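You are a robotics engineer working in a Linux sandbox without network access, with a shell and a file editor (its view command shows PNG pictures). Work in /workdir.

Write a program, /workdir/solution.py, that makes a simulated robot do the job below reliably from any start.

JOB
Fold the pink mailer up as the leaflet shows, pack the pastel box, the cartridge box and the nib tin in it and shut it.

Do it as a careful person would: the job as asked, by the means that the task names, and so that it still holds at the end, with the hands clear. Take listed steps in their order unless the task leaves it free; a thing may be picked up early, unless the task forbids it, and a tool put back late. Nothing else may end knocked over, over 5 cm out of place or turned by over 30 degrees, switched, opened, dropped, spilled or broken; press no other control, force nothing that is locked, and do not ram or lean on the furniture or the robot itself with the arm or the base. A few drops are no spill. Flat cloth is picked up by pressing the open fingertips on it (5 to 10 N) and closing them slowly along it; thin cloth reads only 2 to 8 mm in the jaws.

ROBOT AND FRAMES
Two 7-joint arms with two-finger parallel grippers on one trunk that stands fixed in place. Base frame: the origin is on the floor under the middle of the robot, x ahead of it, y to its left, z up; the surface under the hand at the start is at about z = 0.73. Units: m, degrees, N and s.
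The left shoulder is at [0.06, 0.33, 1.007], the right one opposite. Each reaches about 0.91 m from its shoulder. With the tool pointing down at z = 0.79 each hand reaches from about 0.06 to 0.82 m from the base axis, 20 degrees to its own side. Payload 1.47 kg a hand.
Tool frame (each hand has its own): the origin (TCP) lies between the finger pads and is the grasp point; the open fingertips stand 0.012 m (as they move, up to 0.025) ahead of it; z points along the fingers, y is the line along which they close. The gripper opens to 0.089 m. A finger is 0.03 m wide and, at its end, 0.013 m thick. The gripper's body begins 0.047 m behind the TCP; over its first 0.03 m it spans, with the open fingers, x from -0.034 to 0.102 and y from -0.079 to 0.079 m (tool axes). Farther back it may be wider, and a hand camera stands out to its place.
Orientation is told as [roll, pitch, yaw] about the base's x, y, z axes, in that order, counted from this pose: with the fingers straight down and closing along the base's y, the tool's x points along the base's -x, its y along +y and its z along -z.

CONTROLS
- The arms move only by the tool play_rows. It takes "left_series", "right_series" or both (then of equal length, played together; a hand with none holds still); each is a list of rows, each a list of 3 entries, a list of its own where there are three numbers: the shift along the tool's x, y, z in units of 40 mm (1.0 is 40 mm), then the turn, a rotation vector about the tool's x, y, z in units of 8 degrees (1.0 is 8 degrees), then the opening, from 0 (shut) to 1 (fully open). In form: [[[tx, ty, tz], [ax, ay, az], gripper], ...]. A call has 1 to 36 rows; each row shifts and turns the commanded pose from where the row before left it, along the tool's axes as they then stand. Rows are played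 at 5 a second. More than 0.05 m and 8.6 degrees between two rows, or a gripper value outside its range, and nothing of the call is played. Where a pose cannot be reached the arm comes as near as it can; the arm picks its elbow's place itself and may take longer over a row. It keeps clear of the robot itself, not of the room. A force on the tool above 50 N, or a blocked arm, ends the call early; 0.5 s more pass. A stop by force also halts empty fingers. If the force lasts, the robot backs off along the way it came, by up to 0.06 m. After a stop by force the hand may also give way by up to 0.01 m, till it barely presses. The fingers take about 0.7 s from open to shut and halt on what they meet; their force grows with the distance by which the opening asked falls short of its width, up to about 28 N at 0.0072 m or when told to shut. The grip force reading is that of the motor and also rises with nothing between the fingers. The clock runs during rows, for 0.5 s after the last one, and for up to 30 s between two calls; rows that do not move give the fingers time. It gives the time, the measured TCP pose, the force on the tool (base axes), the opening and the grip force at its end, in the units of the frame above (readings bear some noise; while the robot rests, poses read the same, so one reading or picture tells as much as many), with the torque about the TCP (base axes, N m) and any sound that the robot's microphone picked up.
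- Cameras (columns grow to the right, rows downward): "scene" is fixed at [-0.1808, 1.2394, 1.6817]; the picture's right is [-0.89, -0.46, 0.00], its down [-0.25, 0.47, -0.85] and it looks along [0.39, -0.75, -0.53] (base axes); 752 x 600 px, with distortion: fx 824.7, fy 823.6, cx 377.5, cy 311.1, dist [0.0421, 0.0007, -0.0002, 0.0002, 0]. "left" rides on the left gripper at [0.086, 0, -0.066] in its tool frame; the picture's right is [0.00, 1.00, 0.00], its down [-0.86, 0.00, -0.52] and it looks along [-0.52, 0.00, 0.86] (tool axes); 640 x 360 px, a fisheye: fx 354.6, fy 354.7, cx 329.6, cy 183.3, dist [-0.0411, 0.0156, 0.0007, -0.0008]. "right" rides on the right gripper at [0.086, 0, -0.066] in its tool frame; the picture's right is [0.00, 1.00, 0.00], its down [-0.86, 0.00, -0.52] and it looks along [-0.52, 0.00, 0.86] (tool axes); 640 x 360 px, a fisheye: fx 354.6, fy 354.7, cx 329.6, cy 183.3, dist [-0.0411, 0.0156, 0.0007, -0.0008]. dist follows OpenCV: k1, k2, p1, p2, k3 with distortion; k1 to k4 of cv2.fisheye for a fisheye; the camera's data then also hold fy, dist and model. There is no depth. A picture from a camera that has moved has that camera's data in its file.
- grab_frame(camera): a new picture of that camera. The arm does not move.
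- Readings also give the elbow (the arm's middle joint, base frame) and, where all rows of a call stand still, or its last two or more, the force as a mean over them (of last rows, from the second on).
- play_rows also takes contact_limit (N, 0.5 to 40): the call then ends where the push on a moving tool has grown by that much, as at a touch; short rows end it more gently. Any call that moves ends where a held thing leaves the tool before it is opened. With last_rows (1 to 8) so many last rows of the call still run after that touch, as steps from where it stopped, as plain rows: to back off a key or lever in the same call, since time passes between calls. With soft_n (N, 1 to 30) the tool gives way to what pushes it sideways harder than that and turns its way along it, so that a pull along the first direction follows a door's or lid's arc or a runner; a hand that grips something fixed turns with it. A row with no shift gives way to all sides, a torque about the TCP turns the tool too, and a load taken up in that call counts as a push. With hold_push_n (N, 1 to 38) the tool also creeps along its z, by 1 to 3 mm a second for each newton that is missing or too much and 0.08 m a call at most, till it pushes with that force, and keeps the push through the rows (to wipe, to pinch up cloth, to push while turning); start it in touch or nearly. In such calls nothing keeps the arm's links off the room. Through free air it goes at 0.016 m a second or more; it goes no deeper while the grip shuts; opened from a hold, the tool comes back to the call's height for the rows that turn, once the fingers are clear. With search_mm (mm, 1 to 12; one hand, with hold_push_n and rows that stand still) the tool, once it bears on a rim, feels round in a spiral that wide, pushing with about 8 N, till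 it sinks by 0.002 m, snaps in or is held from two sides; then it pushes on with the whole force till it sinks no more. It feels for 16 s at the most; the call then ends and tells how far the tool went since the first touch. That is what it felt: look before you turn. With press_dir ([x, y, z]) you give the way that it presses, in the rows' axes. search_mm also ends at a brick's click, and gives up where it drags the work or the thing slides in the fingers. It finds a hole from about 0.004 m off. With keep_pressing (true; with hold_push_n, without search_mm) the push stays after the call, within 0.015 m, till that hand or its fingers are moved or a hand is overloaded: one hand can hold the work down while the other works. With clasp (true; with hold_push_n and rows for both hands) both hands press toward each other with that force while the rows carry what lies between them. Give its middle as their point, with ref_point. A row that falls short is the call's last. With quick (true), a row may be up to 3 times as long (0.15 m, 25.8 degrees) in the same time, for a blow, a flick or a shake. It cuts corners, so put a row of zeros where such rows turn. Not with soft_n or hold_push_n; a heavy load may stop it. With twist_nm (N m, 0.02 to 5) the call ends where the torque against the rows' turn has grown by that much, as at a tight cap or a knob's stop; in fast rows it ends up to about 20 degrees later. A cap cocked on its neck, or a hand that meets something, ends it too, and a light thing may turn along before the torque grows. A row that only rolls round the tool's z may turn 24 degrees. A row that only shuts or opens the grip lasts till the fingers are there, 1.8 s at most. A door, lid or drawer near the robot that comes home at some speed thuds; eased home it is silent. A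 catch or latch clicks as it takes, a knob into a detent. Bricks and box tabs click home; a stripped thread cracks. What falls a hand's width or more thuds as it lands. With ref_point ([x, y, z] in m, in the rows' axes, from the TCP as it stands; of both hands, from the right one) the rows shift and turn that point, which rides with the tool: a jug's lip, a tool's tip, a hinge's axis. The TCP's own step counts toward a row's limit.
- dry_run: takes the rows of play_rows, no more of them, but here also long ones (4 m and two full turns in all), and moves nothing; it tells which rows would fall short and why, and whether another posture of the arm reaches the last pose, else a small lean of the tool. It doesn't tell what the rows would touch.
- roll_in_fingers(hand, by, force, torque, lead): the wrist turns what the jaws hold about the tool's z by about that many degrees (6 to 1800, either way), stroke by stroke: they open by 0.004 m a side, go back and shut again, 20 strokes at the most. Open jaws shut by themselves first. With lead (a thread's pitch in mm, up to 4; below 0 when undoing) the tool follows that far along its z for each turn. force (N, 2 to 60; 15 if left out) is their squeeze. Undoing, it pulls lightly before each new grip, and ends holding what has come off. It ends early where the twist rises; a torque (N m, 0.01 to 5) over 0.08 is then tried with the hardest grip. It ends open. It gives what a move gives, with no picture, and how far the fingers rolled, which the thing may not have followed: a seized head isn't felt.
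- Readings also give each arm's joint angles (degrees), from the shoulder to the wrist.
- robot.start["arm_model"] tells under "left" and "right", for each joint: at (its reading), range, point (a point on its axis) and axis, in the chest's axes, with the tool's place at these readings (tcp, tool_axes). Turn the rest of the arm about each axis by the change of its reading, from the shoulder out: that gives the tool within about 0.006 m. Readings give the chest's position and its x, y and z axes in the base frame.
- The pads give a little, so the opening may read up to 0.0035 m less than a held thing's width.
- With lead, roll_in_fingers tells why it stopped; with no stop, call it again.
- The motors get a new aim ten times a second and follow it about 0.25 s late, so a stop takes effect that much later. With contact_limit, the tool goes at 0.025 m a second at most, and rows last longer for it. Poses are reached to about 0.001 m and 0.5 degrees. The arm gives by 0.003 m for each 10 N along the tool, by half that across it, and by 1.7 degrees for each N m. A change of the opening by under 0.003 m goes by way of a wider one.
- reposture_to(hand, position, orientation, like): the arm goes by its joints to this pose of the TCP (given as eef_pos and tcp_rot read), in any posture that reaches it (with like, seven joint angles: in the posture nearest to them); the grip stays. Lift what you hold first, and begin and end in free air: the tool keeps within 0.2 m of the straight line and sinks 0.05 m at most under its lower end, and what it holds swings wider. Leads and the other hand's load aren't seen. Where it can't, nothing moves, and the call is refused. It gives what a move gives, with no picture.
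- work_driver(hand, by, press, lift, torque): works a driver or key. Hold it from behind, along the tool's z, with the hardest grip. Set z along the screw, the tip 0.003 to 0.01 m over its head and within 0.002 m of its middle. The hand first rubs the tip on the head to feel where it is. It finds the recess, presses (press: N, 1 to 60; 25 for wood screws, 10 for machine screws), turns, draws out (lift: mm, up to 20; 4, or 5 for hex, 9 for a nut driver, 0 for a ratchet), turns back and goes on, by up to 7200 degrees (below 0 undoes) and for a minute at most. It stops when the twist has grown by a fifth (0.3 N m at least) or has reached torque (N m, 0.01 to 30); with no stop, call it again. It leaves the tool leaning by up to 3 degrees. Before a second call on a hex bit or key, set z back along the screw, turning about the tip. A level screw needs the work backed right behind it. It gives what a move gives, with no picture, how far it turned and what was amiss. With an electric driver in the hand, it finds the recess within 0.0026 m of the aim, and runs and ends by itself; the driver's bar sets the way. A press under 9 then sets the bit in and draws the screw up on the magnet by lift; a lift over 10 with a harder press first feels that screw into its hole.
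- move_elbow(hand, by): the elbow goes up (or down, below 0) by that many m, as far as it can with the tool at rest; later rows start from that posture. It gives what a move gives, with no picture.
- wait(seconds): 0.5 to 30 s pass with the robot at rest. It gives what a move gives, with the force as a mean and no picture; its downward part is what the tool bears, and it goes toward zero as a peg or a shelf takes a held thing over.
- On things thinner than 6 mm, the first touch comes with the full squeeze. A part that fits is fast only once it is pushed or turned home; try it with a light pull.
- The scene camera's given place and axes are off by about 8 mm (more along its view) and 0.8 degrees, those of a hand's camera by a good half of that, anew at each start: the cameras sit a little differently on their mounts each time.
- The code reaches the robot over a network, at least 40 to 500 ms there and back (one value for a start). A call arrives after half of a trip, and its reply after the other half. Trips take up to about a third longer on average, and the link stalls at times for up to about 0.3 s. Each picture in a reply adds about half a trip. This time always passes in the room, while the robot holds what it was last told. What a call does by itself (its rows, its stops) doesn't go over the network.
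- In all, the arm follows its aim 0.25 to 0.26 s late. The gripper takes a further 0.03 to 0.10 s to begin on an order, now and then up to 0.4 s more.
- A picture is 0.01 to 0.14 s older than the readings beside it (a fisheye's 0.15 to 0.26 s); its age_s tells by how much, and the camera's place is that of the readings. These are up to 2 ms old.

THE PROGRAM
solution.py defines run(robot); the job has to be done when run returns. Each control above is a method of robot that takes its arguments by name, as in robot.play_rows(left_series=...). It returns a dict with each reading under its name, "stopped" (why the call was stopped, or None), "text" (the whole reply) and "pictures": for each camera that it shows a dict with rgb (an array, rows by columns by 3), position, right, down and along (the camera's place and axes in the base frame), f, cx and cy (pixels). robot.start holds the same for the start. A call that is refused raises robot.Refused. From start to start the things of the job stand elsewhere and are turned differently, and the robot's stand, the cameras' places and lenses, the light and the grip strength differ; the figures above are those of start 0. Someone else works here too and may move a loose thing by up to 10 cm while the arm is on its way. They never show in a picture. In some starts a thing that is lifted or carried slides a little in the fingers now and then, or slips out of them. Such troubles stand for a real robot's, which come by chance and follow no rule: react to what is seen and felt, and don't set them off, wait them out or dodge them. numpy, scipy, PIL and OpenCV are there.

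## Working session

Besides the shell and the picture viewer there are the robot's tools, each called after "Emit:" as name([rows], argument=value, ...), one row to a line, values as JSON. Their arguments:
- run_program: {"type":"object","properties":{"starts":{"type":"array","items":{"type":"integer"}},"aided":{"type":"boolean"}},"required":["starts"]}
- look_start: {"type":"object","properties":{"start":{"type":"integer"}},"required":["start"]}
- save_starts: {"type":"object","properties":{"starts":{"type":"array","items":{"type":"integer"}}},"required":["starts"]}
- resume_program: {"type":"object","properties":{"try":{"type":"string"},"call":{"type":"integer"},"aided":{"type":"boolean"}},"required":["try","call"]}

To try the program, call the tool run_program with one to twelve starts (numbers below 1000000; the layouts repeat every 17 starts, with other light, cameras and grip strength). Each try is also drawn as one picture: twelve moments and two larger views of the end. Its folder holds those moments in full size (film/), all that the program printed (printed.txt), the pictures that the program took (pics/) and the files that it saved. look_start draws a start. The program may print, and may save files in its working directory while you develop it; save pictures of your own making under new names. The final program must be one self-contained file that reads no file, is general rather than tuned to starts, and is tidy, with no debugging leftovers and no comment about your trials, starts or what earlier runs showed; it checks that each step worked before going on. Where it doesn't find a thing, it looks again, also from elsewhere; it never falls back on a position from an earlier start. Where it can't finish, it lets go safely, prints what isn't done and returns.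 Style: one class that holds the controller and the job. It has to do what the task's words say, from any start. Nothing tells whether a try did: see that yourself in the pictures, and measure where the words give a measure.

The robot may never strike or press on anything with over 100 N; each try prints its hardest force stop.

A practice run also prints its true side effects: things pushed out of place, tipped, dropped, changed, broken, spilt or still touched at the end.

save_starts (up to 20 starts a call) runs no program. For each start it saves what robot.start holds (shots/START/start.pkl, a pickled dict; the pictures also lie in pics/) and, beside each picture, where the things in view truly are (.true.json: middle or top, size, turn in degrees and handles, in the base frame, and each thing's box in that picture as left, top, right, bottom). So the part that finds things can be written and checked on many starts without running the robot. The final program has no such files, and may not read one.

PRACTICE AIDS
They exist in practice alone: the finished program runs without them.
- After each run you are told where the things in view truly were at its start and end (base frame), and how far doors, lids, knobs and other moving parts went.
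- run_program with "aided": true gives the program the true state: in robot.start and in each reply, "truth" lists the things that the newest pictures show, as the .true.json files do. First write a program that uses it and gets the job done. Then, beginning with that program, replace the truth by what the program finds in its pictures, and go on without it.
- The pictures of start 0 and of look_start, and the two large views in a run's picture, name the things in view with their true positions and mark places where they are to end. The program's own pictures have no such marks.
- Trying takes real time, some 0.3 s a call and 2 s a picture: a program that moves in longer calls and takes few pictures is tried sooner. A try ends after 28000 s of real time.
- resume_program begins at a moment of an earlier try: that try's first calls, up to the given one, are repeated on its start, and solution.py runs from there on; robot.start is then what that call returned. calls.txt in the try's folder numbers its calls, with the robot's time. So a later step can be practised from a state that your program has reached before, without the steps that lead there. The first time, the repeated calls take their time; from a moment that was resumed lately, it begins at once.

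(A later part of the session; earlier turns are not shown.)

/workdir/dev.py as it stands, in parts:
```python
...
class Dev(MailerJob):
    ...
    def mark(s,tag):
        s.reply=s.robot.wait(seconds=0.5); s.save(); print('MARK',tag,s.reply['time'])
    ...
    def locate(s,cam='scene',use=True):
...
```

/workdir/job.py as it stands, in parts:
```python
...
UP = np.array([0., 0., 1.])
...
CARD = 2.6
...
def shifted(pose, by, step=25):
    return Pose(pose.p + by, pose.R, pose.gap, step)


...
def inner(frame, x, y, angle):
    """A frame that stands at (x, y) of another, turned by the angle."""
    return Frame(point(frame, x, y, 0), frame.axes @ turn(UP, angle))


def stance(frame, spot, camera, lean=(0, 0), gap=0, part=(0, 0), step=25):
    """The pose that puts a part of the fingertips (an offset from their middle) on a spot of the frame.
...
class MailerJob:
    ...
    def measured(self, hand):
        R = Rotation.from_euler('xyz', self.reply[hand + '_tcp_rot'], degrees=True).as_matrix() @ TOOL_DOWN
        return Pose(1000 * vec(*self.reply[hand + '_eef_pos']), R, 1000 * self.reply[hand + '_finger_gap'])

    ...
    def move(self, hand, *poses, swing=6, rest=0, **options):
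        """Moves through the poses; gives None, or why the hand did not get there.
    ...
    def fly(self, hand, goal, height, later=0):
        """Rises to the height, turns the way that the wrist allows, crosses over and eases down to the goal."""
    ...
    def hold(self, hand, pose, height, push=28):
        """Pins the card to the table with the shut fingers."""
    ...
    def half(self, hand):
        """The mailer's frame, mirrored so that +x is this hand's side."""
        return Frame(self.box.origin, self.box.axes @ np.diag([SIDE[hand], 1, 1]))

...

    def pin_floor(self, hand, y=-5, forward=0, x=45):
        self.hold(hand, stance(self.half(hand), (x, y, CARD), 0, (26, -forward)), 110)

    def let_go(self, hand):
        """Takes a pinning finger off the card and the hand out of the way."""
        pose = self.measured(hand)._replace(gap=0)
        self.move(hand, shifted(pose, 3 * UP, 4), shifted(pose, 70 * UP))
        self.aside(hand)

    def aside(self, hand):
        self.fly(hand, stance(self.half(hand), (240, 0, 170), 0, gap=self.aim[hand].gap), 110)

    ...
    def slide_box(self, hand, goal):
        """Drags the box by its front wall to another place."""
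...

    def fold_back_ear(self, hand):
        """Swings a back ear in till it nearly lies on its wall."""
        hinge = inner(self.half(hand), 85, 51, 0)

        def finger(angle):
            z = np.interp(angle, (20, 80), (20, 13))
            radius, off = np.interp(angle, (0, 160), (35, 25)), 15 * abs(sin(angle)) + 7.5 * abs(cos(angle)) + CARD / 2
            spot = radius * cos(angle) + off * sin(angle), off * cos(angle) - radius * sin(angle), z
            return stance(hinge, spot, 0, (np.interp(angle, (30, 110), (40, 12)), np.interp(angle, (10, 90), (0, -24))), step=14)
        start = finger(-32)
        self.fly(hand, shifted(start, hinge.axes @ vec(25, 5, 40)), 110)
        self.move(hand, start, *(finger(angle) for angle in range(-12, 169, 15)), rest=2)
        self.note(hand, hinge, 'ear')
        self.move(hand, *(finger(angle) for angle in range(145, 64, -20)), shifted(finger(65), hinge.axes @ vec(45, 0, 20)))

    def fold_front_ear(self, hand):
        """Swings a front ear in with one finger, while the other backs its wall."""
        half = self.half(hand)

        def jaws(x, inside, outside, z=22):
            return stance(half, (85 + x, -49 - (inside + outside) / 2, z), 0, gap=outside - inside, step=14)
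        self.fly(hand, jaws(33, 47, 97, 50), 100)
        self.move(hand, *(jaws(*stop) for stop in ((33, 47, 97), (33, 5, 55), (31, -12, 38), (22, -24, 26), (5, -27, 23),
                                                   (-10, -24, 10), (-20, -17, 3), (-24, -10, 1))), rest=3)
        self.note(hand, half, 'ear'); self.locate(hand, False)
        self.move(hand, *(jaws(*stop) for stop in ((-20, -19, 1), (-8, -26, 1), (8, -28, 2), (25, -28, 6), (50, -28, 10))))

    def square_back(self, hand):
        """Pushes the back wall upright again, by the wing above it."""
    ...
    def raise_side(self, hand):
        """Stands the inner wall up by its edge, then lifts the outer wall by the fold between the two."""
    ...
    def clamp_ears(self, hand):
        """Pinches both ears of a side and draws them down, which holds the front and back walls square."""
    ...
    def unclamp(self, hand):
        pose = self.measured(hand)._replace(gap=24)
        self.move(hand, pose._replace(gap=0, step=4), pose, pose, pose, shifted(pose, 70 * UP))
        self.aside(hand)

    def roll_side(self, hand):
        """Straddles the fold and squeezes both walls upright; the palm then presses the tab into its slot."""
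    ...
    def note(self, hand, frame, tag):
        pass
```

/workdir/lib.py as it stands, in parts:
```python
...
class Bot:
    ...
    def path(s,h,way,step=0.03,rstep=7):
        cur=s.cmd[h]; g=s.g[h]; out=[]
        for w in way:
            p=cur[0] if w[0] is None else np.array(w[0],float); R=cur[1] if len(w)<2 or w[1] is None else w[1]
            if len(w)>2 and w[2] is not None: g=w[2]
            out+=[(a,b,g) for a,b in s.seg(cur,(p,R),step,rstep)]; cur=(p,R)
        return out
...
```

```bash
cd /workdir; cat dev.py; cat solution.py; cat kin.py; cat cam.py; cat mont.py
```

```text
import os,pickle,importlib
from job import *
np.set_printoptions(precision=1,suppress=True,linewidth=200)
PIV={'front wall':(0,-49),'back wall':(0,49),'right outer wall':(88,0),'left outer wall':(-88,0)}
FLATPIV={'lid':((0,104),['back wall']),'tuck flap':((0,198.5),['back wall','lid']),'right inner wall':((150,0),['right outer wall']),'left inner wall':((-150,0),['left outer wall'])}
class Dev(MailerJob):
    def __init__(s,robot):
        if 'left_eef_pos' not in robot.start: robot.start=robot.wait(seconds=0.5)
        super().__init__(robot)
        best=None
        for f in os.listdir('/workdir/aims'):
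            if not f.startswith('j'): continue
            v=np.array(f[1:-4].split('_'),float)
            d=np.abs(v[1:]-s.key()[1:]).max()+abs(v[0]-s.key()[0])*0.3
            if d<3 and (best is None or d<best[0]): best=(d,f)
        if best and s.reply['time']>0:
            s.__dict__.update(pickle.load(open('/workdir/aims/'+best[1],'rb'))); print('restored %.1f'%best[0])
    def key(s): return np.r_[s.reply['time'],[1000*v for h in HANDS for v in s.reply[h+'_eef_pos']]]
    def save(s):
        pickle.dump({k:v for k,v in s.__dict__.items() if k not in('robot','reply','truth')},open('/workdir/aims/j'+'_'.join('%.1f'%v for v in s.key())+'.pkl','wb'))
    def mark(s,tag):
        s.reply=s.robot.wait(seconds=0.5); s.save(); print('MARK',tag,s.reply['time'])
    def log(s,h,trouble=None):
        notes=' '.join(l for l in s.reply['text'].split('\n') if l and not l.startswith(('time','left_','right_','chest','left joints','right joints','stops so far')))
        if trouble or 'sound' in notes or 'click' in notes: print('  !',h,s.reply['time'],notes[:170])
        m=s.measured(h); c=s.aim[h]
        open('log.txt','a').write(f'{h[0]} t={s.reply["time"]} aim={c.p} err={m.p-c.p} F={s.force(h)} gap={m.gap:.1f} q={[round(v) for v in s.reply[h+"_joint angles"]]} el={1000*vec(*s.reply[h+"_elbow"])} | {s.measured(OTHER[h]).p} {s.force(OTHER[h])} {notes[:150]}\n')
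    def send(s,h,path,**kw):
        t=super().send(h,path,**kw); s.log(h,t)
        if t and 'left the tool' not in t and not kw.get('contact_limit'): s.locate(h); s.locate(); raise SystemExit
        return t
    def home(s,h,p): super().home(h,p); s.log(h)
    def note(s,h,F,tag):
        m=s.measured(h); print('  ',tag,h[0],'tip',(tip(m)-F.origin)@F.axes,'err',(m.p-s.aim[h].p)@F.axes,'gap %.1f/%.0f'%(m.gap,s.reply[h+'_finger_force']),'F',s.force(h)@F.axes)
    def locate(s,cam='scene',use=True):
        q=s.robot.grab_frame(camera=cam); 'heard' in q['text'] and print('  ! frame',q['text'][q['text'].index('heard'):][:30]); t=s.truth={t['name'].replace('pink mailer ',''):t for t in q.get('truth',[])}
        m=t.get('pink mailer'); ang=' '.join('%s=%d'%(''.join(w[0] for w in k.split()),round(v['now'])) for k,v in sorted(t.items()) if 'now' in v and abs(v['now'])>1.5)
        if not m: print('   unseen',ang); return
        A=[(0,0)];Bp=[m['centre'][:2]]
        for k,v in PIV.items():
            if k in t: A.append(v); Bp.append(t[k]['pivot'][:2])
        for k,(v,pre) in FLATPIV.items():
            if k in t and all(p in t and abs(t[p]['now'])<4 for p in pre): A.append(v); Bp.append(t[k]['pivot'][:2])
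        A=np.array(A,float); Bp=1000*np.array(Bp); a=A-A.mean(0); b=Bp-Bp.mean(0)
        y0=np.radians(m['yaw']); W=2*60**2
        yaw=np.degrees(np.arctan2((a[:,0]*b[:,1]-a[:,1]*b[:,0]).sum()+W*np.sin(y0),(a*b).sum()+W*np.cos(y0)))
        o=Bp.mean(0)-turn(UP,yaw)[:2,:2]@A.mean(0)
        for k in ('lid','right lid wing','left lid wing','tuck flap'):
            if k in t and 'back wall' not in t:
                v=(1000*vec(*t[k]['centre'])-vec(*o,731.3))@turn(UP,yaw); ang+=' (bw~%.0f)'%np.degrees(np.arctan2(v[2],v[1]-49)); break
        print('   at',o,'%.1f'%yaw,'tilt',m['tilt'],'t=%.0f'%s.reply['time'],ang)
        if use: s.box=Frame(vec(*o,730),turn(UP,yaw))
    def truthmap(s,edge=230):
        import cv2
        occ=np.zeros(MAP_SHAPE,np.uint8); X,Y=np.meshgrid(MAP_CORNER.real+CELL*(np.arange(MAP_SHAPE[0])+.5),MAP_CORNER.imag+CELL*(np.arange(MAP_SHAPE[1])+.5),indexing='ij')
        occ[(Y<-350)|(Y>270)|(X>650)]=1
        s.room=cv2.distanceTransform(1-occ,cv2.DIST_L2,5)*CELL; s.edge=edge; s.leaflet=650
    def place(s,site):
        s.truthmap(); s.site=site
        for k in range(8):
            e=s.misplacement(*s.balance())
            if e<14: break
            h,n,L=s.plan_push(); P=[v[n] for v in pushes()]; m,y=pushed(*s.balance(),P[2],P[3],L); o=m-BALANCE*np.exp(1j*y)
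            print('err %.0f push'%e,h,P[0],'%.0f'%np.angle(P[2],True),L,'-> %.0f %.0f %.1f'%(o.real,o.imag,np.degrees(y)))
            s.push_blank(h,n,L); s.park(h); s.locate()
    def park(s,h,height=120):
        s.fly(h,stance(s.table,(380,-300*SIDE[h],200),-90*SIDE[h],gap=s.aim[h].gap),height)
    def restart(s,gap=0):
        for h in HANDS:
            m=s.aim[h]=s.measured(h)
            if tip(m)[2]<900: s.move(h,shifted(m,UP*15,8),shifted(m,UP*(900-tip(m)[2])))
            s.home(h,stance(s.table,(380,-300*SIDE[h],220),-90*SIDE[h]))
        s.locate()
    def item(s,name):
        t=s.truth[name]; return Frame(vec(1000*t['centre'][0],1000*t['centre'][1],730),turn(UP,t['yaw'])),1000*vec(*t['size'])
import sys; sys.path.insert(0,'/workdir')
from dev import *
def run(robot):
    s=Dev(robot); h='right'; s.locate(h)
    s.slide_box(h,inner(s.table,480,-25,-90)); s.aside(h); s.locate(h)
    s.pin_floor('left'); s.locate(h)
    s.fold_back_ear(h); s.fold_front_ear(h); s.aside(h); s.let_go('left'); s.locate(h); s.mark('right ears')
    s.pin_floor('right',x=32); h='left'; s.locate(h)
    s.fold_back_ear(h); s.locate(h); s.fold_front_ear(h); s.square_back(h); s.locate(h)
    s.raise_side(h); s.let_go('right'); s.locate('right'); s.mark('raised')
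    s.clamp_ears('right'); s.roll_side(h); s.unclamp('right'); s.locate('left'); s.mark('left done')
    if s.truth.get('left wall top',{'now':0})['now']<75: return
    s.pin_floor('left',x=28); h='right'; s.locate(h)
    s.raise_side(h); s.roll_side(h); s.let_go('left'); s.locate('left'); s.locate('right'); s.mark('sides done')
from core import *
class Chain:
    def __init__(s,start,h):
        m=start['arm_model'][h]; C=vec(*start['chest position']); A=np.array(start['chest axes']).T
        s.at=vec(*m['at']); s.range=np.array(m['range']); s.point=1000*(C+np.array(m['point'])@A.T); s.axis=np.array(m['axis'])@A.T
        s.axis/=np.linalg.norm(s.axis,axis=1)[:,None]
        s.tcp=1000*(C+A@m['tcp']); s.R=A@np.array(m['tool_axes']).T
    def forward(s,q):
        R,t,pts,axes=np.eye(3),np.zeros(3),[],[]
        for p,a,d in zip(s.point,s.axis,q-s.at):
            pts.append(R@p+t); axes.append(R@a); T=turn(a,d); t=t+R@(p-T@p); R=R@T
        return R@s.tcp+t,R@s.R,np.array(pts),np.array(axes)
    def inverse(s,goal,q,q3=0):
        q=np.array(q,float); q[2]=q3; free=[0,1,3,4,5,6]
        for _ in range(60):
            p,R,pts,axes=s.forward(q)
            e=np.r_[goal.p-p,4*rotvec(goal.R@R.T)]
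            if np.abs(e).max()<0.05: return q
            J=np.r_[np.radians(np.cross(axes,p-pts)).T,4*axes.T][:,free]
            d=np.linalg.solve(J.T@J+0.05*np.eye(6),J.T@e); q[free]+=d*min(1,20/np.abs(d).max())
        return None
if __name__=='__main__':
    import pickle
    for i in range(17):
        st=pickle.load(open(f'shots/{i}/start.pkl','rb'))
        print(i,[(np.round(vec(*st[h+'_eef_pos'])*1000).astype(int).tolist(),round(st[h+'_tcp_rot'][2]),np.round(st[h+'_joint angles']).astype(int).tolist()) for h in HANDS],st['chest position'],st['chest axes'][0]) if i<8 else 0
    st=pickle.load(open('shots/0/start.pkl','rb')); C={h:Chain(st,h) for h in HANDS}
    print(C['left'].forward(vec(37,15,1,138,8,25,18))[:2],C['right'].forward(vec(-106,-21,135,130,33,51,20))[0])
    B=Frame(vec(0,0,730),0)
    for h,sg in (('left',1),('right',-1)):
        for x,y in ((350,-100),(450,-100),(550,-100),(750,-100),(450,100),(450,-300)):
            q=C[h].inverse(B.pose(x,y,10,0),vec(30,10,0,130,0,30,0)); print(h,x,y,q)
import numpy as np, cv2, json
def load(path):
    d=json.load(open(path+'.json')); d['rgb']=cv2.imread(path+'.png')[...,::-1].copy(); return d
def project(c,P):
    P=np.asarray(P,float); A=np.array([c['right'],c['down'],c['along']],float)
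    q=(P-np.array(c['position']))@A.T
    k=c['dist']
    if c['model']=='fisheye':
        r=np.hypot(q[...,0],q[...,1])+1e-12; t=np.arctan2(r,q[...,2]); t2=t*t
        s=t*(1+t2*(k[0]+t2*(k[1]+t2*(k[2]+t2*k[3]))))/r
        x,y=q[...,0]*s,q[...,1]*s
    else:
        z=np.maximum(q[...,2],1e-3); a,b=q[...,0]/z,q[...,1]/z; r2=a*a+b*b; s=1+r2*(k[0]+r2*(k[1]+r2*k[4]))
        x=a*s+2*k[2]*a*b+k[3]*(r2+2*a*a); y=b*s+k[2]*(r2+2*b*b)+2*k[3]*a*b
    return np.stack([c['f']*x+c['cx'],c['fy']*y+c['cy']],-1)
def rect(c,o,ex,ey,xr,yr,res):
    xs=np.arange(xr[0],xr[1],res); ys=np.arange(yr[1],yr[0],-res)
    X,Y=np.meshgrid(xs,ys); P=np.array(o)+X[...,None]*np.array(ex)+Y[...,None]*np.array(ey)
    uv=project(c,P).astype(np.float32)
    return cv2.remap(c['rgb'],uv[...,0],uv[...,1],cv2.INTER_CUBIC)
import sys,glob,cv2,numpy as np
def mont(fs,out='/workdir/v/b.png',cols=2,scale=1.0):
    ims=[cv2.imread(f) for f in fs]
    h=max(i.shape[0] for i in ims); w=max(i.shape[1] for i in ims)
    o=[]
    for f,i in zip(fs,ims):
        c=np.zeros((h,w,3),np.uint8); c[:i.shape[0],:i.shape[1]]=i
        cv2.putText(c,f.split('/')[-1][:-4],(4,16),0,0.55,(0,255,255),1,cv2.LINE_AA); o.append(c)
    while len(o)%cols: o.append(np.zeros((h,w,3),np.uint8))
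    m=np.vstack([np.hstack(o[i:i+cols]) for i in range(0,len(o),cols)])
    if scale!=1: m=cv2.resize(m,None,fx=scale,fy=scale,interpolation=cv2.INTER_AREA if scale<1 else cv2.INTER_CUBIC)
    cv2.imwrite(out,m)
if __name__=='__main__':
    run=glob.glob('/workdir/runs/%03d_*'%int(sys.argv[1]))[0]
    pat=sys.argv[2] if len(sys.argv)>2 else '*'
    fs=sorted(sum([glob.glob(run+'/pics/'+p+'.png') for p in pat.split(',')],[]))
    fs=[f for f in fs if '/000_' not in f or pat!='*']
    mont(fs,cols=int(sys.argv[3]) if len(sys.argv)>3 else 2,scale=float(sys.argv[4]) if len(sys.argv)>4 else 1)
```

```bash
cd /workdir; ls runs | tail -8; ls runs/074_start0 runs/074_start0/pics; cat runs/074_start0/printed.txt; cat runs/074_start0/log.txt | cut -c1-220; ls -R start0 | head -30
```

```text
067_start0
068_start0
069_start0
070_start0
071_start0
072_start0
073_start0
074_start0
runs/074_start0:
calls.txt
film
film.png
log.txt
pics
printed.txt
solution.py

runs/074_start0/pics:
117_right.json
117_right.png
125_right.json
125_right.png
130_right.json
130_right.png
138_right.json
138_right.png
144_right.json
144_right.png
150_left.json
150_left.png
155_left.json
155_left.png
158_left.json
158_left.png
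159_scene.json
159_scene.png
restored 0.8
   at [387.  -24.7] -90.0 tilt 0 t=214 lbe=-9 lfe=-8 (bw~81)
   grip r tip [ 30.  -48.5  22.5] err [0.  0.5 0.7] gap 2.9/25 F [-0.2  0.1  0.5]
   at [480.3 -26. ] -89.8 tilt 0 t=231 lfe=-8 rfe=-8 (bw~79)
   at [481. -26.] -90.0 tilt 0 t=240 bw=78 fw=82 lbe=-9 lfe=-8 rfe=-8
   ear r tip [-22.4 -15.8  12.8] err [-0.3  0.9 -0.2] gap 0.0/20 F [ 4.3 -1.4  2.2]
   ear r tip [ 60.4 -43.4  22.1] err [-0.7  1.   0.2] gap 11.5/1 F [ 1.2  0.9 -0.1]
   at [485.  -24.4] -87.2 tilt 0 t=262 bw=70 fw=85 lbe=-9 lfe=-8 rbe=79 rfe=172
   at [484. -24.] -87.0 tilt 0 t=273 lbe=-9 lfe=-8 rbe=79 rfe=93 (bw~71)
MARK right ears 274.8
   at [485. -23.] -87.3 tilt 0 t=284 bw=70 fw=80 lfe=-8 rbe=79 rfe=93
   ear l tip [-21.2 -16.9  14.4] err [ 1.  -0.3  1.3] gap 0.2/21 F [-0.   0.2  0.2]
   at [480.1 -26.5] -83.7 tilt 0 t=296 bw=60 fw=80 lbe=-8 rbe=79 rfe=93
  ! left 304.1 left hand out of reach, approached as far as the arm can: row 12 (row 12: the arm would meet the other arm; short by 0.008 m and 0.0 degrees)
   at [480.2 -26.4] -83.8 tilt 0 t=304 bw=60 fw=79 lbe=-8 lfe=113 rbe=79 rfe=93
   at [480.2 -26.4] -83.8 tilt 0 t=304 bw=60 fw=79 lbe=-8 lfe=113 rbe=79 rfe=93
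r t=219.1 aim=[332.  -54.7 822.7] err=[1.  0.5 0.2] F=[ 0.2  0.9 -0.5] gap=49.7 q=[18, -1, 27, 145, 1, 36, 134] el=[  94.6 -289.7 1301.6] | [388.7 212.5 925.8] [-0.1 -0.8 -0.3] 
r t=222.8 aim=[338.  -54.7 776.4] err=[ 0.5 -0.   0.7] F=[0.1 0.2 0.5] gap=2.9 q=[18, 8, 25, 145, -7, 28, 140] el=[ 135.8 -282.9 1290.3] | [388.7 212.5 925.9] [ 0.1 -0.1 -0.1] 
r t=225.4 aim=[431.  -55.  776.4] err=[ 0.8 -0.3  0.7] F=[ 0.5 -0.2  0.9] gap=2.9 q=[16, 18, 20, 130, -11, 33, 134] el=[ 189.  -275.4 1268.8] | [388.7 212.5 925.9] [-0.1 -0.1 -0. ] 
r t=228.2 aim=[431.  -55.  843.6] err=[0.8 2.3 0.3] F=[ 0.2 -0.1  0.1] gap=43.7 q=[15, 10, 22, 128, -5, 43, 130] el=[ 147.7 -287.8 1287.6] | [388.7 212.5 925.8] [-0.4 -0.3  0. ] 
r t=230.9 aim=[ 480.  -265.   923.6] err=[ 2.6 -0.2  0.2] F=[ 0.  -0.4  0.2] gap=43.7 q=[0, -5, 8, 130, 1, 55, 98] el=[  88.1 -323.2 1305.9] | [388.7 212.4 925.9] [-0.2 -0.2 -0. ] 
l t=235.1 aim=[475.1  29.7 774.6] err=[ 0.2  0.9 -0.1] F=[0.1 0.2 0. ] gap=0.2 q=[4, 24, 28, 129, 36, 20, 86] el=[ 218.   295.9 1254. ] | [ 482.9 -264.9  923.8] [-0.1  0.   0.4] 
l t=237.8 aim=[473.9  30.6 749.6] err=[ 0.8 -1.2 11.2] F=[-8.   3.1 24.5] gap=0.2 q=[4, 27, 29, 129, 36, 17, 84] el=[ 232.3  295.2 1250. ] | [ 482.5 -264.9  924.1] [ 0.  -0.9  0.6] 
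l t=239.0 aim=[471.9  31.3 748.4] err=[ 2.7 -1.8 12.4] F=[-4.9  0.5 24.7] gap=0.2 q=[3, 27, 29, 129, 37, 17, 84] el=[ 232.3  295.2 1250. ] | [ 482.5 -264.9  924. ] [-0.1  0.4 -0.4] 
l t=240.3 aim=[470.6  31.5 747.3] err=[ 4.  -1.9 13.5] F=[-2.5 -0.3 24.1] gap=0.2 q=[3, 27, 29, 129, 37, 17, 83] el=[ 229.9  296.  1248.3] | [ 482.6 -264.9  924. ] [-0.1  0.   1. ] 
r t=244.3 aim=[ 568.8 -173.1  808.7] err=[-0.9 -0.7 -0.6] F=[0.4 0.4 0.2] gap=0.0 q=[-19, 28, 26, 117, 44, 43, 60] el=[ 236.6 -364.2 1246.4] | [475.9  31.  760.9] [-2.3  1.9 25.1] 
r t=250.0 aim=[505.4 -93.9 764.8] err=[ 0.9  0.3 -0.2] F=[-1.4 -4.3  2.2] gap=0.0 q=[27, 28, 10, 117, 136, -12, -14] el=[ 219.2 -240.1 1242.9] | [476.   30.9 760.9] [-1.8  1.7 24.8] 
r t=253.6 aim=[ 504.9 -196.7  785.4] err=[ 1.8 -1.1 -0.5] F=[-0.4 -0.9 -0.5] gap=0.0 q=[-53, 55, 77, 123, 114, -30, -29] el=[ 247.  -494.3 1162.6] | [476.   30.9 760.9] [-2.1  2.3 25.8] 
r t=257.7 aim=[ 360.  -144.   802.7] err=[1.2 1.4 1.1] F=[-0.2  0.3 -0.3] gap=49.8 q=[-23, 43, 74, 126, 127, -54, -7] el=[ 274.7 -364.9 1211.6] | [476.   30.9 760.9] [-0.6  0.4 24.9] 
r t=262.1 aim=[436.5 -87.  777. ] err=[1.  0.7 0.2] F=[ 0.9 -1.2 -0.1] gap=11.5 q=[-7, 57, 64, 101, 122, -62, -12] el=[ 321.7 -314.1 1146.8] | [476.1  30.9 760.9] [-1.2  0.3 24.2] 
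r t=265.1 aim=[ 441.  -161.   776.2] err=[-0.3  1.3  0.9] F=[-0.7  0.  -1.3] gap=37.6 q=[-20, 54, 66, 110, 121, -59, -17] el=[ 309.3 -366.5 1163.2] | [476.1  30.9 760.9] [-2.1  0.7 24.6] 
r t=267.6 aim=[ 481.  -266.   924.2] err=[-2.2  0.1 -0.3] F=[ 0.5 -0.5  0.4] gap=37.6 q=[-40, 47, 80, 99, 132, -77, -40] el=[ 262.8 -434.6 1203. ] | [476.1  30.9 760.9] [-1.8  1.  24.7] 
l t=270.0 aim=[476.1  30.9 830.9] err=[-1.   0.4 -0.3] F=[ 1.  -0.6  0. ] gap=0.2 q=[3, 15, 28, 130, 36, 27, 89] el=[ 179.3  298.6 1276.5] | [ 479.1 -265.7  923.5] [ 0.1 -0.3  0.1] 
l t=272.9 aim=[481.  214.  924.4] err=[-0.5  1.5  0.6] F=[-0.4  0.8  0.2] gap=0.2 q=[9, -4, 6, 128, 0, 55, 105] el=[  91.7  321.5 1303.4] | [ 479.5 -265.8  923.4] [ 0.1  0.2 -0.1] 
r t=278.5 aim=[481.2 -66.9 774.6] err=[ 1.7  0.2 -1.1] F=[-0.3 -0.1 -0.7] gap=0.1 q=[-24, 68, 73, 98, 126, -49, -33] el=[ 334.  -399.8 1105.2] | [479.9 215.3 925.4] [-0.2 -1.1  0.3] 
r t=281.2 aim=[480.  -67.7 749.6] err=[ 2.7  1.  11.1] F=[-2.2 -3.4 23.9] gap=0.1 q=[-24, 68, 72, 99, 125, -47, -32] el=[ 335.5 -395.9 1098.9] | [479.5 215.3 925.5] [-0.1  1.1  0.2] 
r t=282.4 aim=[479.4 -68.6 748.2] err=[ 3.3  1.9 12.5] F=[-1.3 -2.  24.9] gap=0.1 q=[-24, 68, 72, 99, 124, -46, -32] el=[ 335.5 -395.9 1098.9] | [479.5 215.3 925.5] [ 0.4  0.4 -1.2] 
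r t=283.6 aim=[479.1 -69.1 747.2] err=[ 3.5  2.3 13.5] F=[ 0.2 -1.  23.5] gap=0.1 q=[-24, 68, 72, 100, 124, -46, -32] el=[ 334.9 -398.7 1101.7] | [479.6 215.3 925.5] [-0.2  0.3 -0.5] 
l t=287.2 aim=[565.9 128.  808.7] err=[-1.7  2.2  0.6] F=[-0.2  0.3  0.3] gap=0.2 q=[-11, 27, 23, 118, 50, 39, 61] el=[ 234.2  345.7 1245.8] | [483.3 -67.8 760.8] [ 0.1 -1.9 24.4] 
l t=292.9 aim=[506.3  46.  764.8] err=[-0.4  0.9  1.3] F=[ 0.2 -0.   0.2] gap=0.2 q=[36, 32, 6, 110, 138, -15, -8] el=[ 218.9  207.8 1227.5] | [481.  -68.7 760.7] [-2.8 -4.7 25.4] 
l t=295.9 aim=[501.  148.6 785.4] err=[-0.3  0.6  0. ] F=[0.4 0.1 0.1] gap=0.2 q=[-41, 44, 70, 125, 116, -20, -17] el=[ 252.1  433.1 1205.3] | [481.  -68.6 760.7] [-3.4 -4.4 24.4] 
l t=299.8 aim=[346.9  77.6 802.7] err=[-0.8  0.4 -1.5] F=[-0.3 -1.   0.5] gap=50.5 q=[-6, 43, 66, 118, 130, -54, 4] el=[ 276.9  308.9 1207.5] | [481.1 -68.6 760.7] [-2.3 -4.  25.1] 
l t=304.1 aim=[421.7  60.3 774.8] err=[0. 0. 0.] F=[0.7 2.  0.6] gap=34.4 q=[12, 44, 38, 97, 146, -51, -19] el=[ 282.4  249.2 1188.3] | [481.2 -68.5 760.7] [-2.1 -3.  24.8] left hand out of reach, approached as far as th
start0:
pics

start0/pics:
000_left.json
000_left.png
000_right.json
000_right.png
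000_scene.json
000_scene.png
```

View /workdir/start0/pics/000_scene.png

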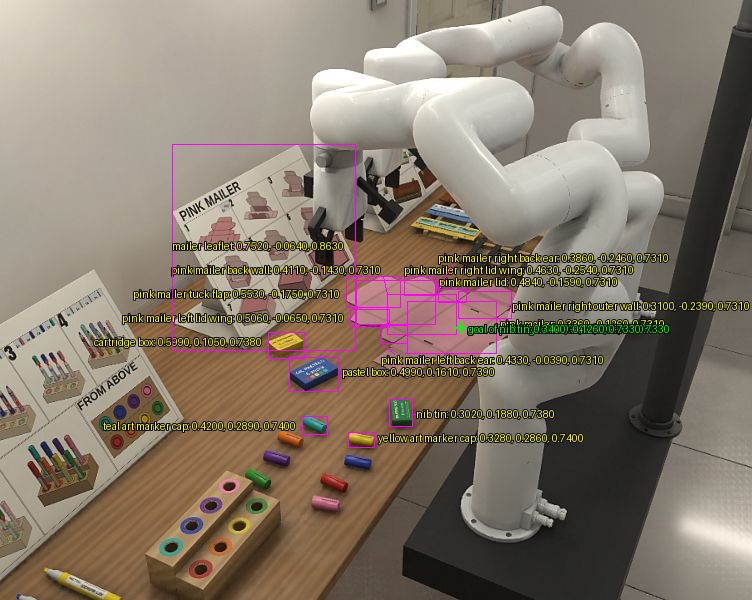

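```bash
cd /workdir; python - <<'E'
import re
s=open('job.py').read()
a=s.index("    def fold_back_ear"); b=s.index("    def fold_front_ear")
s=s[:a]+'''    def fold_back_ear(self, hand):
        """Swings a back ear in till it nearly lies on its wall."""
        def finger(x, y, z=15):
            return stance(self.half(hand), (x + 14, y, z), 0, (24, np.interp(y, (34, 60), (-12, 0))), step=14)
        self.fly(hand, finger(150, 76, 24), 110)
        sweep = [finger(*stop) for stop in ((118, 76), (118, 58), (114, 42), (105, 31), (93, 23), (80, 18), (68, 21), (59, 28), (55, 34))]
        self.move(hand, *sweep, rest=2)
        self.note(hand, self.half(hand), 'ear'); self.locate(hand, False)
        self.move(hand, finger(62, 18), finger(80, 8), finger(110, 8), finger(140, 0, 30))

'''+s[b:]
s=s.replace('''    def pin_floor(self, hand, y=-5, forward=0, x=45):
        self.hold(hand, stance(self.half(hand), (x, y, CARD), 0, (26, -forward)), 110)''','''    def pin_floor(self, hand, y=0, forward=0, x=45, lean=26):
        self.hold(hand, stance(self.half(hand), (x, y, CARD), 0, (lean, -forward), 22), 110)''')
s=s.replace('''        pose = self.measured(hand)._replace(gap=0)
        self.move(hand, shifted(pose, 3 * UP, 4)''','''        pose = self.measured(hand)._replace(gap=self.aim[hand].gap)
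        self.move(hand, shifted(pose, 3 * UP, 4)''')
open('job.py','w').write(s)
E
cat > solution.py <<'E'
import sys; sys.path.insert(0,'/workdir')
from dev import *
def run(robot):
    s=Dev(robot); h='right'; s.locate(h)
    s.slide_box(h,inner(s.table,480,-25,-90)); s.aside(h); s.locate(h)
    s.pin_floor('left'); s.locate(h)
    s.fold_back_ear(h); s.fold_front_ear(h); s.aside(h); s.let_go('left'); s.locate(h); s.mark('right ears')
    s.pin_floor('right',x=32); h='left'; s.locate(h)
    s.fold_back_ear(h); s.fold_front_ear(h); s.square_back(h); s.locate(h)
    s.raise_side(h); s.let_go('right'); s.locate('right'); s.mark('raised')
    s.clamp_ears('right'); s.roll_side(h); s.unclamp('right'); s.locate('left'); s.mark('left done')
    if s.truth.get('left wall top',{'now':0})['now']<75: return
    s.pin_floor('left',x=28,lean=20); h='right'; s.locate(h)
    s.raise_side(h); s.roll_side(h); s.let_go('left'); s.locate('left'); s.locate('right'); s.mark('sides done')
E
```

```text
(no output)
```

Emit:
resume_program(try="056_start0", call=87, aided=true)

```text
start 0: the program ran to its end; ended at 388 s after 73 calls; force stops 1, the hardest at 54 N; side effects: post box right front ear is still touched; post box right back ear is still touched; post box left side is still touched; post box left roll is still touched; post box left inner is still touched; picture: runs/075_start0/film.png
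truly, at the start (base frame, m): pink mailer middle [0.336, -0.126, 0.731], turned -103.0 degrees; pastel box middle [0.499, 0.161, 0.739], turned -111.0 degrees; pink mailer inside top [0.34, -0.126, 0.733], turned -103.0 degrees; cartridge box middle [0.599, 0.105, 0.738], turned -114.0 degrees; nib tin middle [0.302, 0.188, 0.738], turned -58.0 degrees; pink mailer tuck flap middle [0.553, -0.175, 0.731], turned to -0.0 degrees (shut 90.0, open 0.0); pink mailer lid middle [0.484, -0.159, 0.731], turned to -0.0 degrees (shut 90.0, open 0.0); pink mailer right lid wing middle [0.463, -0.254, 0.731], turned to 0.0 degrees (shut 90.0, open 0.0); pink mailer left lid wing middle [0.506, -0.065, 0.731], turned to 0.0 degrees (shut 90.0, open 0.0); pink mailer back wall middle [0.411, -0.143, 0.731], turned to -0.0 degrees (shut 90.0, open 0.0); mailer leaflet middle [0.752, -0.064, 0.863], turned -92.0 degrees; pink mailer right back ear middle [0.386, -0.246, 0.731], turned to 0.0 degrees (shut 90.0, open 0.0); pink mailer left back ear middle [0.433, -0.039, 0.731], turned to 0.0 degrees (shut 90.0, open 0.0); teal art marker cap middle [0.42, 0.289, 0.74], turned 82.0 degrees; yellow art marker cap middle [0.328, 0.286, 0.74], turned 102.0 degrees; pink mailer right outer wall middle [0.31, -0.239, 0.731], turned to -0.0 degrees (shut 90.0, open 0.0)
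truly, at the end (base frame, m): pink mailer middle [0.495, -0.03, 0.731], turned -92.0 degrees; pastel box middle [0.521, 0.301, 0.739], turned -90.0 degrees; cartridge box middle [0.59, 0.299, 0.738], turned -90.0 degrees; nib tin middle [0.56, 0.201, 0.738], turned -90.0 degrees; pink mailer left wall top middle [0.498, 0.062, 0.787], turned to 87.3 degrees (shut 90.0, open 0.0); pink mailer right front ear middle [0.465, -0.114, 0.757], turned to 91.1 degrees (shut 90.0, open 0.0); pink mailer left outer wall middle [0.498, 0.062, 0.759], turned to 81.7 degrees (shut 90.0, open 0.0); pink mailer left inner wall middle [0.497, 0.033, 0.781], turned to 23.6 degrees (shut 90.0, open 0.0); pink mailer right back ear middle [0.52, -0.116, 0.757], turned to 91.6 degrees (shut 90.0, open 0.0); pink mailer left back ear middle [0.525, 0.054, 0.757], turned to 88.9 degrees (shut 90.0, open 0.0); pink mailer left front ear middle [0.471, 0.054, 0.757], turned to 93.0 degrees (shut 90.0, open 0.0); pink mailer right outer wall middle [0.491, -0.146, 0.732], turned to 0.7 degrees (shut 90.0, open 0.0); pink mailer left lid wing middle [0.529, 0.045, 0.835], turned to 91.8 degrees (shut 90.0, open 0.0); pink mailer right wall top middle [0.49, -0.177, 0.732], turned to 0.2 degrees (shut 90.0, open 0.0); pink mailer right lid wing middle [0.543, -0.129, 0.834], turned to -1.3 degrees (shut 90.0, open 0.0); pink mailer front wall middle [0.447, -0.029, 0.759], turned to 91.7 degrees (shut 90.0, open 0.0)
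truly, parts that move: pink mailer tuck flap turns from 90 (shut) to 0 (open) degrees: -0 at the start, -0 to 0.1 on the way, 0.1 at the end; pink mailer lid turns from 90 (shut) to 0 (open) degrees: -0 at the start, -0 to 0.2 on the way, 0.1 at the end; pink mailer right lid wing turns from 90 (shut) to 0 (open) degrees: 0 at the start, -6.2 to 0.3 on the way, -1.3 at the end; pink mailer left lid wing turns from 90 (shut) to 0 (open) degrees: 0 at the start, 0 to 91.8 on the way, 91.8 at the end; pink mailer back wall turns from 90 (shut) to 0 (open) degrees: -0 at the start, -0 to 92.4 on the way, 92.4 at the end; pink mailer right back ear turns from 90 (shut) to 0 (open) degrees: 0 at the start, 0 to 156.1 on the way, 91.6 at the end; pink mailer left back ear turns from 90 (shut) to 0 (open) degrees: 0 at the start, -9.1 to 156.6 on the way, 88.9 at the end; pink mailer right outer wall turns from 90 (shut) to 0 (open) degrees: -0 at the start, -0 to 0.8 on the way, 0.7 at the end
-9 lfe=-8 rbe=84 rfe=93 (bw~69)
MARK right ears 274.3
   at [484.1 -24. ] -88.9 tilt 0 t=283 bw=70 fw=82 lbe=-9 lfe=-8 rbe=84 rfe=93
   ear l tip [69.1 32.3 14.2] err [ 0.1 -1.7 -0.8] gap 0.2/22 F [ 0.3 -0.6  0.7]
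   at [484.  -24.2] -88.8 tilt 0 t=291 bw=74 fw=82 lbe=156 lfe=-8 rbe=84 rfe=93
   ear l tip [ 61.2 -46.1  21.5] err [ 0.1 -1.6 -0.4] gap 11.2/2 F [ 1.7 -2.4 -1.3]
   at [485.8 -24.8] -89.7 tilt 0 t=302 bw=74 fw=86 lbe=84 lfe=171 rbe=84 rfe=93
   square l tip [103.9  56.7  92.8] err [0.9 1.5 0.8] gap 0.0/23 F [0.2 4.1 0.3]
   at [486.  -24.6] -89.9 tilt 0 t=311 bw=87 fw=82 lbe=84 llw=31 rbe=84 rfe=93 rlw=-6
   at [485.9 -24.8] -89.8 tilt 0 t=314 bw=82 fw=82 lbe=84 lfe=93 llw=12 rbe=84 rfe=93
   preload l tip [  0.7  -0.4 -23.1] err [ 4.3 -0.7  1.2] gap 0.0/22 F [ 8.5 -1.3  3.3]
   stood l tip [78.1  0.1 -0.1] err [ 4.1  0.2 -1.2] gap 0.0/22 F [ 9.1 -3.   2.4]
   at [486.2 -25. ] -89.8 tilt 0 t=331 bw=82 fw=82 lbe=84 lfe=93 liw=76 low=5 lwt=10 rbe=84 rfe=93
   bitten l tip [78.1  0.1 -0.1] err [ 4.1  0.2 -1.2] gap 0.0/22 F [ 9.1 -3.   2.4]
   up l tip [20.  -0.6 42.5] err [-2.1 -0.5 -2.4] gap 0.0/22 F [ 1.6 -0.6  0.4]
   at [486.2 -25. ] -89.8 tilt 0 t=336 bw=81 fw=82 lbe=88 lfe=93 liw=39 llw=12 low=86 lwt=2 rbe=84 rfe=93
  ! right 340.5 stopped in row 7 (right hand): the held thing left the tool; the commanded pose is now the measured one
   at [485.7 -25. ] -89.8 tilt 0 t=346 lbe=84 lfe=93 liw=39 llw=12 low=42 (bw~81)
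MARK raised 347.9
   clamp r tip [86.3 -1.2 20.4] err [ 0.3 -1.3 -2.4] gap 3.3/26 F [-0.   0.2  0.1]
   clamp r tip [84.4  1.9 10. ] err [-1.5  1.5  6.2] gap 3.3/25 F [ 1.5 -3.4 12.8]
   at [489.2 -25. ] -89.7 tilt 0 t=359 bw=92 fw=92 liw=39 llw=12 rbe=90 rfe=90
   squeezed l tip [84.1 29.1 37.2] err [-1.3  1.   8.4] gap 30.0/14 F [ 0.8 -1.4 17.8]
   at [494.2 -31. ] -92.2 tilt 0 t=376 fw=93 lbe=89 lfe=93 liw=42 llw=92 low=83 lwt=61 rbe=93 rfe=93 (bw~89)
   pressed l tip [87.  29.4 32.7] err [ 1.6  1.7 19.7] gap 31.2/14 F [ 6.1 -4.9 42.5]
   at [494.7 -31. ] -92.2 tilt 0 t=384 fw=92 lbe=89 lfe=93 liw=14 llw=92 low=80 lwt=92 rbe=93 rfe=92 (bw~89)
  ! left 386.6 stopped in row 7 (left hand): the force on the tool passed its limit at 54 N (the readings are from after the stop); the commanded pose is now the measured one
   at [495.  -30.4] -91.9 tilt 0 t=387 fw=92 lbe=89 lfe=93 liw=24 llw=92 low=82 lwt=87 rbe=92 rfe=91 (bw~89)
   at [495.  -30.4] -91.9 tilt 0 t=387 fw=92 lbe=89 lfe=93 liw=24 llw=92 low=82 lwt=87 rbe=92 rfe=91 (bw~89)
```

```bash
cd /workdir; head -20 runs/075_start0/printed.txt; tail -22 runs/075_start0/log.txt | cut -c1-230; ls runs/075_start0/pics | tail -14; grep -n wait runs/075_start0/calls.txt; python mont.py 75 '17*,18*' 2 1
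```

```text
restored 0.8
   at [387.  -24.7] -90.0 tilt 0 t=214 lbe=-9 lfe=-8 (bw~81)
   grip r tip [ 29.7 -48.8  22.7] err [-0.3  0.2  0.9] gap 2.7/25 F [-0.2 -0.2  0.5]
   at [481. -25.] -90.0 tilt 0 t=231 lfe=-8 rfe=-8 (bw~78)
   at [481. -25.] -89.8 tilt 0 t=240 bw=78 fw=82 lbe=-9 lfe=-8 rfe=-8
   ear r tip [68.4 33.1 15.6] err [-0.8 -0.9  0.7] gap 0.0/23 F [ 0.6 -0.8 -0.2]
   at [481. -25.] -90.0 tilt 0 t=248 bw=70 fw=82 lbe=-9 lfe=-8 rbe=156 rfe=-8
   ear r tip [ 60.4 -45.6  21. ] err [-0.8 -1.2 -1. ] gap 10.2/4 F [ 2.7 -2.7  0. ]
   at [483.  -24.8] -88.8 tilt 0 t=260 bw=70 fw=86 lbe=-9 lfe=-8 rbe=84 rfe=172
  ! left 266.9 stopped in row 6 (left hand): the held thing left the tool; the commanded pose is now the measured one
   at [483. -24.] -89.0 tilt 0 t=272 lbe=-9 lfe=-8 rbe=84 rfe=93 (bw~69)
MARK right ears 274.3
   at [484.1 -24. ] -88.9 tilt 0 t=283 bw=70 fw=82 lbe=-9 lfe=-8 rbe=84 rfe=93
   ear l tip [69.1 32.3 14.2] err [ 0.1 -1.7 -0.8] gap 0.2/22 F [ 0.3 -0.6  0.7]
   at [484.  -24.2] -88.8 tilt 0 t=291 bw=74 fw=82 lbe=156 lfe=-8 rbe=84 rfe=93
   ear l tip [ 61.2 -46.1  21.5] err [ 0.1 -1.6 -0.4] gap 11.2/2 F [ 1.7 -2.4 -1.3]
   at [485.8 -24.8] -89.7 tilt 0 t=302 bw=74 fw=86 lbe=84 lfe=171 rbe=84 rfe=93
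   square l tip [103.9  56.7  92.8] err [0.9 1.5 0.8] gap 0.0/23 F [0.2 4.1 0.3]
   at [486.  -24.6] -89.9 tilt 0 t=311 bw=87 fw=82 lbe=84 llw=31 rbe=84 rfe=93 rlw=-6
   at [485.9 -24.8] -89.8 tilt 0 t=314 bw=82 fw=82 lbe=84 lfe=93 llw=12 rbe=84 rfe=93
l t=308.4 aim=[601.9 168.9 840.2] err=[ 0.4 -1.3 -0.2] F=[ 0.5  0.5 -0.3] gap=0.0 q=[-15, 36, 22, 97, 32, 62, 76] el=[ 273.8  368.7 1217.1] | [485.7 -66.8 761.3] [-2.2 -0.7 26. ] 
l t=311.4 aim=[541.4  95.7 840.2] err=[1.5 1.  0.8] F=[4.1 0.2 0.3] gap=0.0 q=[-12, 28, 26, 112, 39, 53, 77] el=[ 239.9  341.1 1245.5] | [485.1 -66.6 761.2] [-3.2 -1.5 25.9] 
l t=314.2 aim=[569.7 178.3 840.2] err=[ 0.1  0.1 -0. ] F=[ 0.5 -0.6  0. ] gap=0.0 q=[-18, 31, 23, 106, 34, 61, 73] el=[ 249.   370.9 1229.2] | [485.5 -66.6 761.3] [-1.3 -0.5 26.5] 
l t=317.8 aim=[480.3 203.7 773.1] err=[ 1.  -0.9 -0.5] F=[-0.1  0.5 -0.2] gap=0.0 q=[6, 15, 10, 135, -5, 30, 111] el=[ 185.5  306.4 1276.9] | [485.5 -66.6 761.3] [-2.2 -0.3 25.8] 
l t=320.5 aim=[480.  203.8 752.1] err=[ 0.8 -0.7  2.2] F=[-1.9  0.8  6.7] gap=0.0 q=[7, 18, 10, 135, -6, 27, 112] el=[ 196.6  303.6 1270.2] | [485.5 -66.6 761.3] [-1.7 -0.2 25.6] 
l t=322.8 aim=[480.1 192.8 752.1] err=[0.6 3.6 2.2] F=[-0.8  6.4  5.4] gap=0.0 q=[8, 18, 9, 135, -7, 28, 113] el=[ 197.3  305.2 1271. ] | [485.6 -66.6 761.3] [-1.8 -0.3 25.7] 
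l t=324.2 aim=[480.1 191.4 752.6] err=[0.6 4.9 1.8] F=[-1.2 10.1  6.3] gap=0.0 q=[8, 18, 9, 135, -7, 28, 113] el=[ 199.3  300.5 1268. ] | [485.6 -66.7 761.3] [-2.  -0.8 25. ] 
l t=325.7 aim=[480.1 192.  753.2] err=[0.6 4.3 1.2] F=[1.2 8.5 3.3] gap=0.0 q=[8, 18, 9, 135, -7, 28, 113] el=[ 199.3  300.5 1268. ] | [485.6 -66.7 761.3] [-1.7 -0.9 25.8] 
l t=331.1 aim=[480.5 137.2 755.5] err=[ 0.2  4.1 -1.2] F=[-3.   9.1  2.4] gap=0.0 q=[11, 21, 12, 130, -9, 30, 121] el=[ 208.1  288.1 1260.6] | [485.6 -66.8 761.3] [-1.1 -1.3 24.8] 
l t=335.5 aim=[480.6  85.4 799.3] err=[-0.5 -2.1 -2.4] F=[-0.6  1.6  0.4] gap=0.0 q=[16, 19, 15, 124, -8, 38, 126] el=[ 194.4  276.7 1265.7] | [485.6 -66.9 761.3] [-2.2 -1.4 25.4] 
l t=338.3 aim=[470.3 205.2 864.4] err=[-1.  -0.6  0.5] F=[0.5 0.2 0.3] gap=0.0 q=[6, 1, 11, 134, 0, 45, 107] el=[ 115.2  315.9 1300.9] | [485.7 -66.9 761.3] [-1.7 -1.  24.7] 
r t=340.5 aim=[484.7 -65.8 766.1] err=[0. 0. 0.] F=[-0.2  0.  -0.5] gap=21.7 q=[-2, 25, 29, 130, 36, 21, 80] el=[ 225.1 -310.7 1254.3] | [470.3 204.1 865.3] [ 0.3  0.3 -0.3] stopped in row 7 (right hand): the held thing left the t
l t=341.6 aim=[470.3 205.2 864.4] err=[ 0.5 -0.5 -0.3] F=[0.  0.9 0.5] gap=0.0 q=[6, 1, 11, 134, 0, 45, 107] el=[ 116.2  311.5 1298.5] | [484.1 -66.2 765.3] [0.4 0.  0. ] 
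r t=343.1 aim=[485.7 -66.9 831.3] err=[-1.7 -1.  -2.1] F=[0.5 0.3 0.9] gap=21.7 q=[-2, 14, 29, 131, 36, 30, 84] el=[ 179.  -310.6 1282.5] | [470.7 204.6 864.1] [0.6 0.  0.6] 
r t=346.0 aim=[ 486.6 -264.7  925.1] err=[ 0.1 -2.5 -2. ] F=[ 0.4 -0.5  0.3] gap=21.7 q=[1, -4, 7, 129, 1, 55, 98] el=[  89.7 -323.4 1302.3] | [470.8 204.7 864. ] [-0.3  0.2  0.1] 
r t=352.7 aim=[ 480.9 -111.   824. ] err=[-0.6  0.1 -2.1] F=[0.7 0.9 0.1] gap=33.6 q=[10, 9, 18, 136, -20, 26, -135] el=[ 151.6 -297.2 1286.9] | [470.8 204.8 864. ] [ 0.2 -0.1 -0.4] 
r t=356.7 aim=[ 480.9 -111.   776.9] err=[-1.3 -0.3 -2.4] F=[0.2 0.  0.1] gap=3.3 q=[13, 17, 14, 136, -29, 19, -128] el=[ 188.1 -290.9 1272.7] | [470.8 204.7 864. ] [-0.2  0.1 -0.5] 
r t=359.2 aim=[ 480.9 -111.   757.9] err=[1.5 1.5 6.2] F=[-3.4 -1.5 12.8] gap=3.3 q=[14, 19, 12, 136, -33, 17, -125] el=[ 193.2 -283.3 1268.2] | [470.6 204.8 864.2] [0.6 0.  0.5] 
l t=363.8 aim=[474.8 176.  806.3] err=[-0.5 -0.7  0.1] F=[-0.5  0.9  0.4] gap=39.9 q=[3, 8, 7, 152, 132, 42, -99] el=[ 148.1  319.6 1291.8] | [ 482.6 -109.7  763.6] [-0.9 -1.  11.6] 
l t=375.6 aim=[496.9  60.5 777.3] err=[ 1.  -1.3  8.4] F=[-1.4  0.8 17.8] gap=30.0 q=[93, 45, -50, 116, 161, -8, -101] el=[  87.7   97.8 1192.2] | [ 484.2 -113.6  763.4] [ 1.2 -5.4 10.3] 
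l t=384.0 aim=[496.6  60.5 761.5] err=[ 1.7  1.7 19.7] F=[-4.9  6.1 42.5] gap=31.2 q=[93, 45, -49, 117, 154, -7, -94] el=[  89.3   95.7 1190.9] | [ 484.1 -113.5  763.3] [ 1.2 -5.  10. ] 
l t=386.6 aim=[499.2  62.  783.4] err=[0. 0. 0.] F=[-1.3  0.6  7.7] gap=29.8 q=[92, 44, -48, 117, 153, -7, -93] el=[  86.4   96.4 1192.7] | [ 485.2 -114.1  763.4] [-0.9 -1.6 -0.2] stopped in row 7 (left hand): the force on the too
179_left.json
179_left.png
185_right.json
185_right.png
191_right.json
191_right.png
195_left.json
195_left.png
197_left.json
197_left.png
199_left.json
199_left.png
200_scene.json
200_scene.png
33:33 90.3 s wait
58:58 147.6 s wait
87:87 214.4 s wait
114:114 274.3 s wait
148:148 347.9 s wait
```

View /workdir/v/b.png

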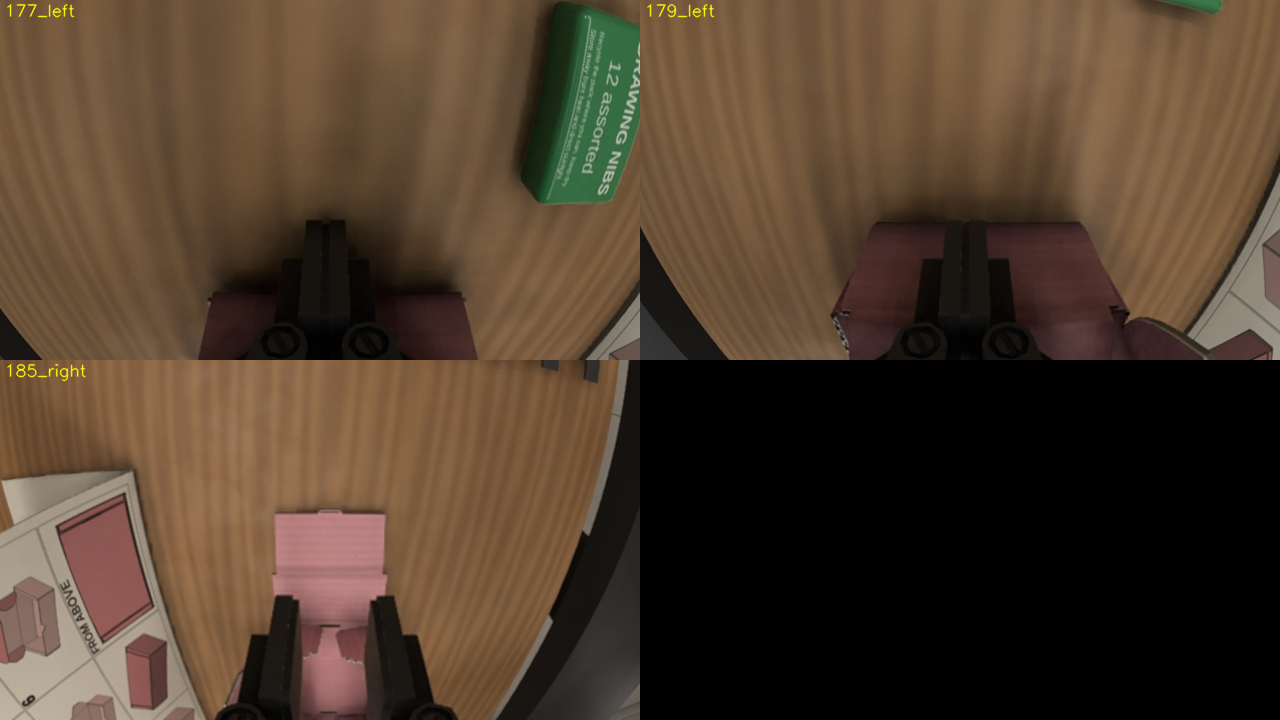

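```bash
cd /workdir; python mont.py 75 '19*,200*' 2 1; ls runs/075_start0/film; python -c "
import cv2
i=cv2.imread('runs/075_start0/film.png'); print(i.shape)"
```

```text
00_213s.png
01_225s.png
02_238s.png
03_252s.png
04_267s.png
05_282s.png
06_314s.png
07_331s.png
08_353s.png
09_376s.png
10_387s.png
11_388s.png
(1000, 1280, 3)
```

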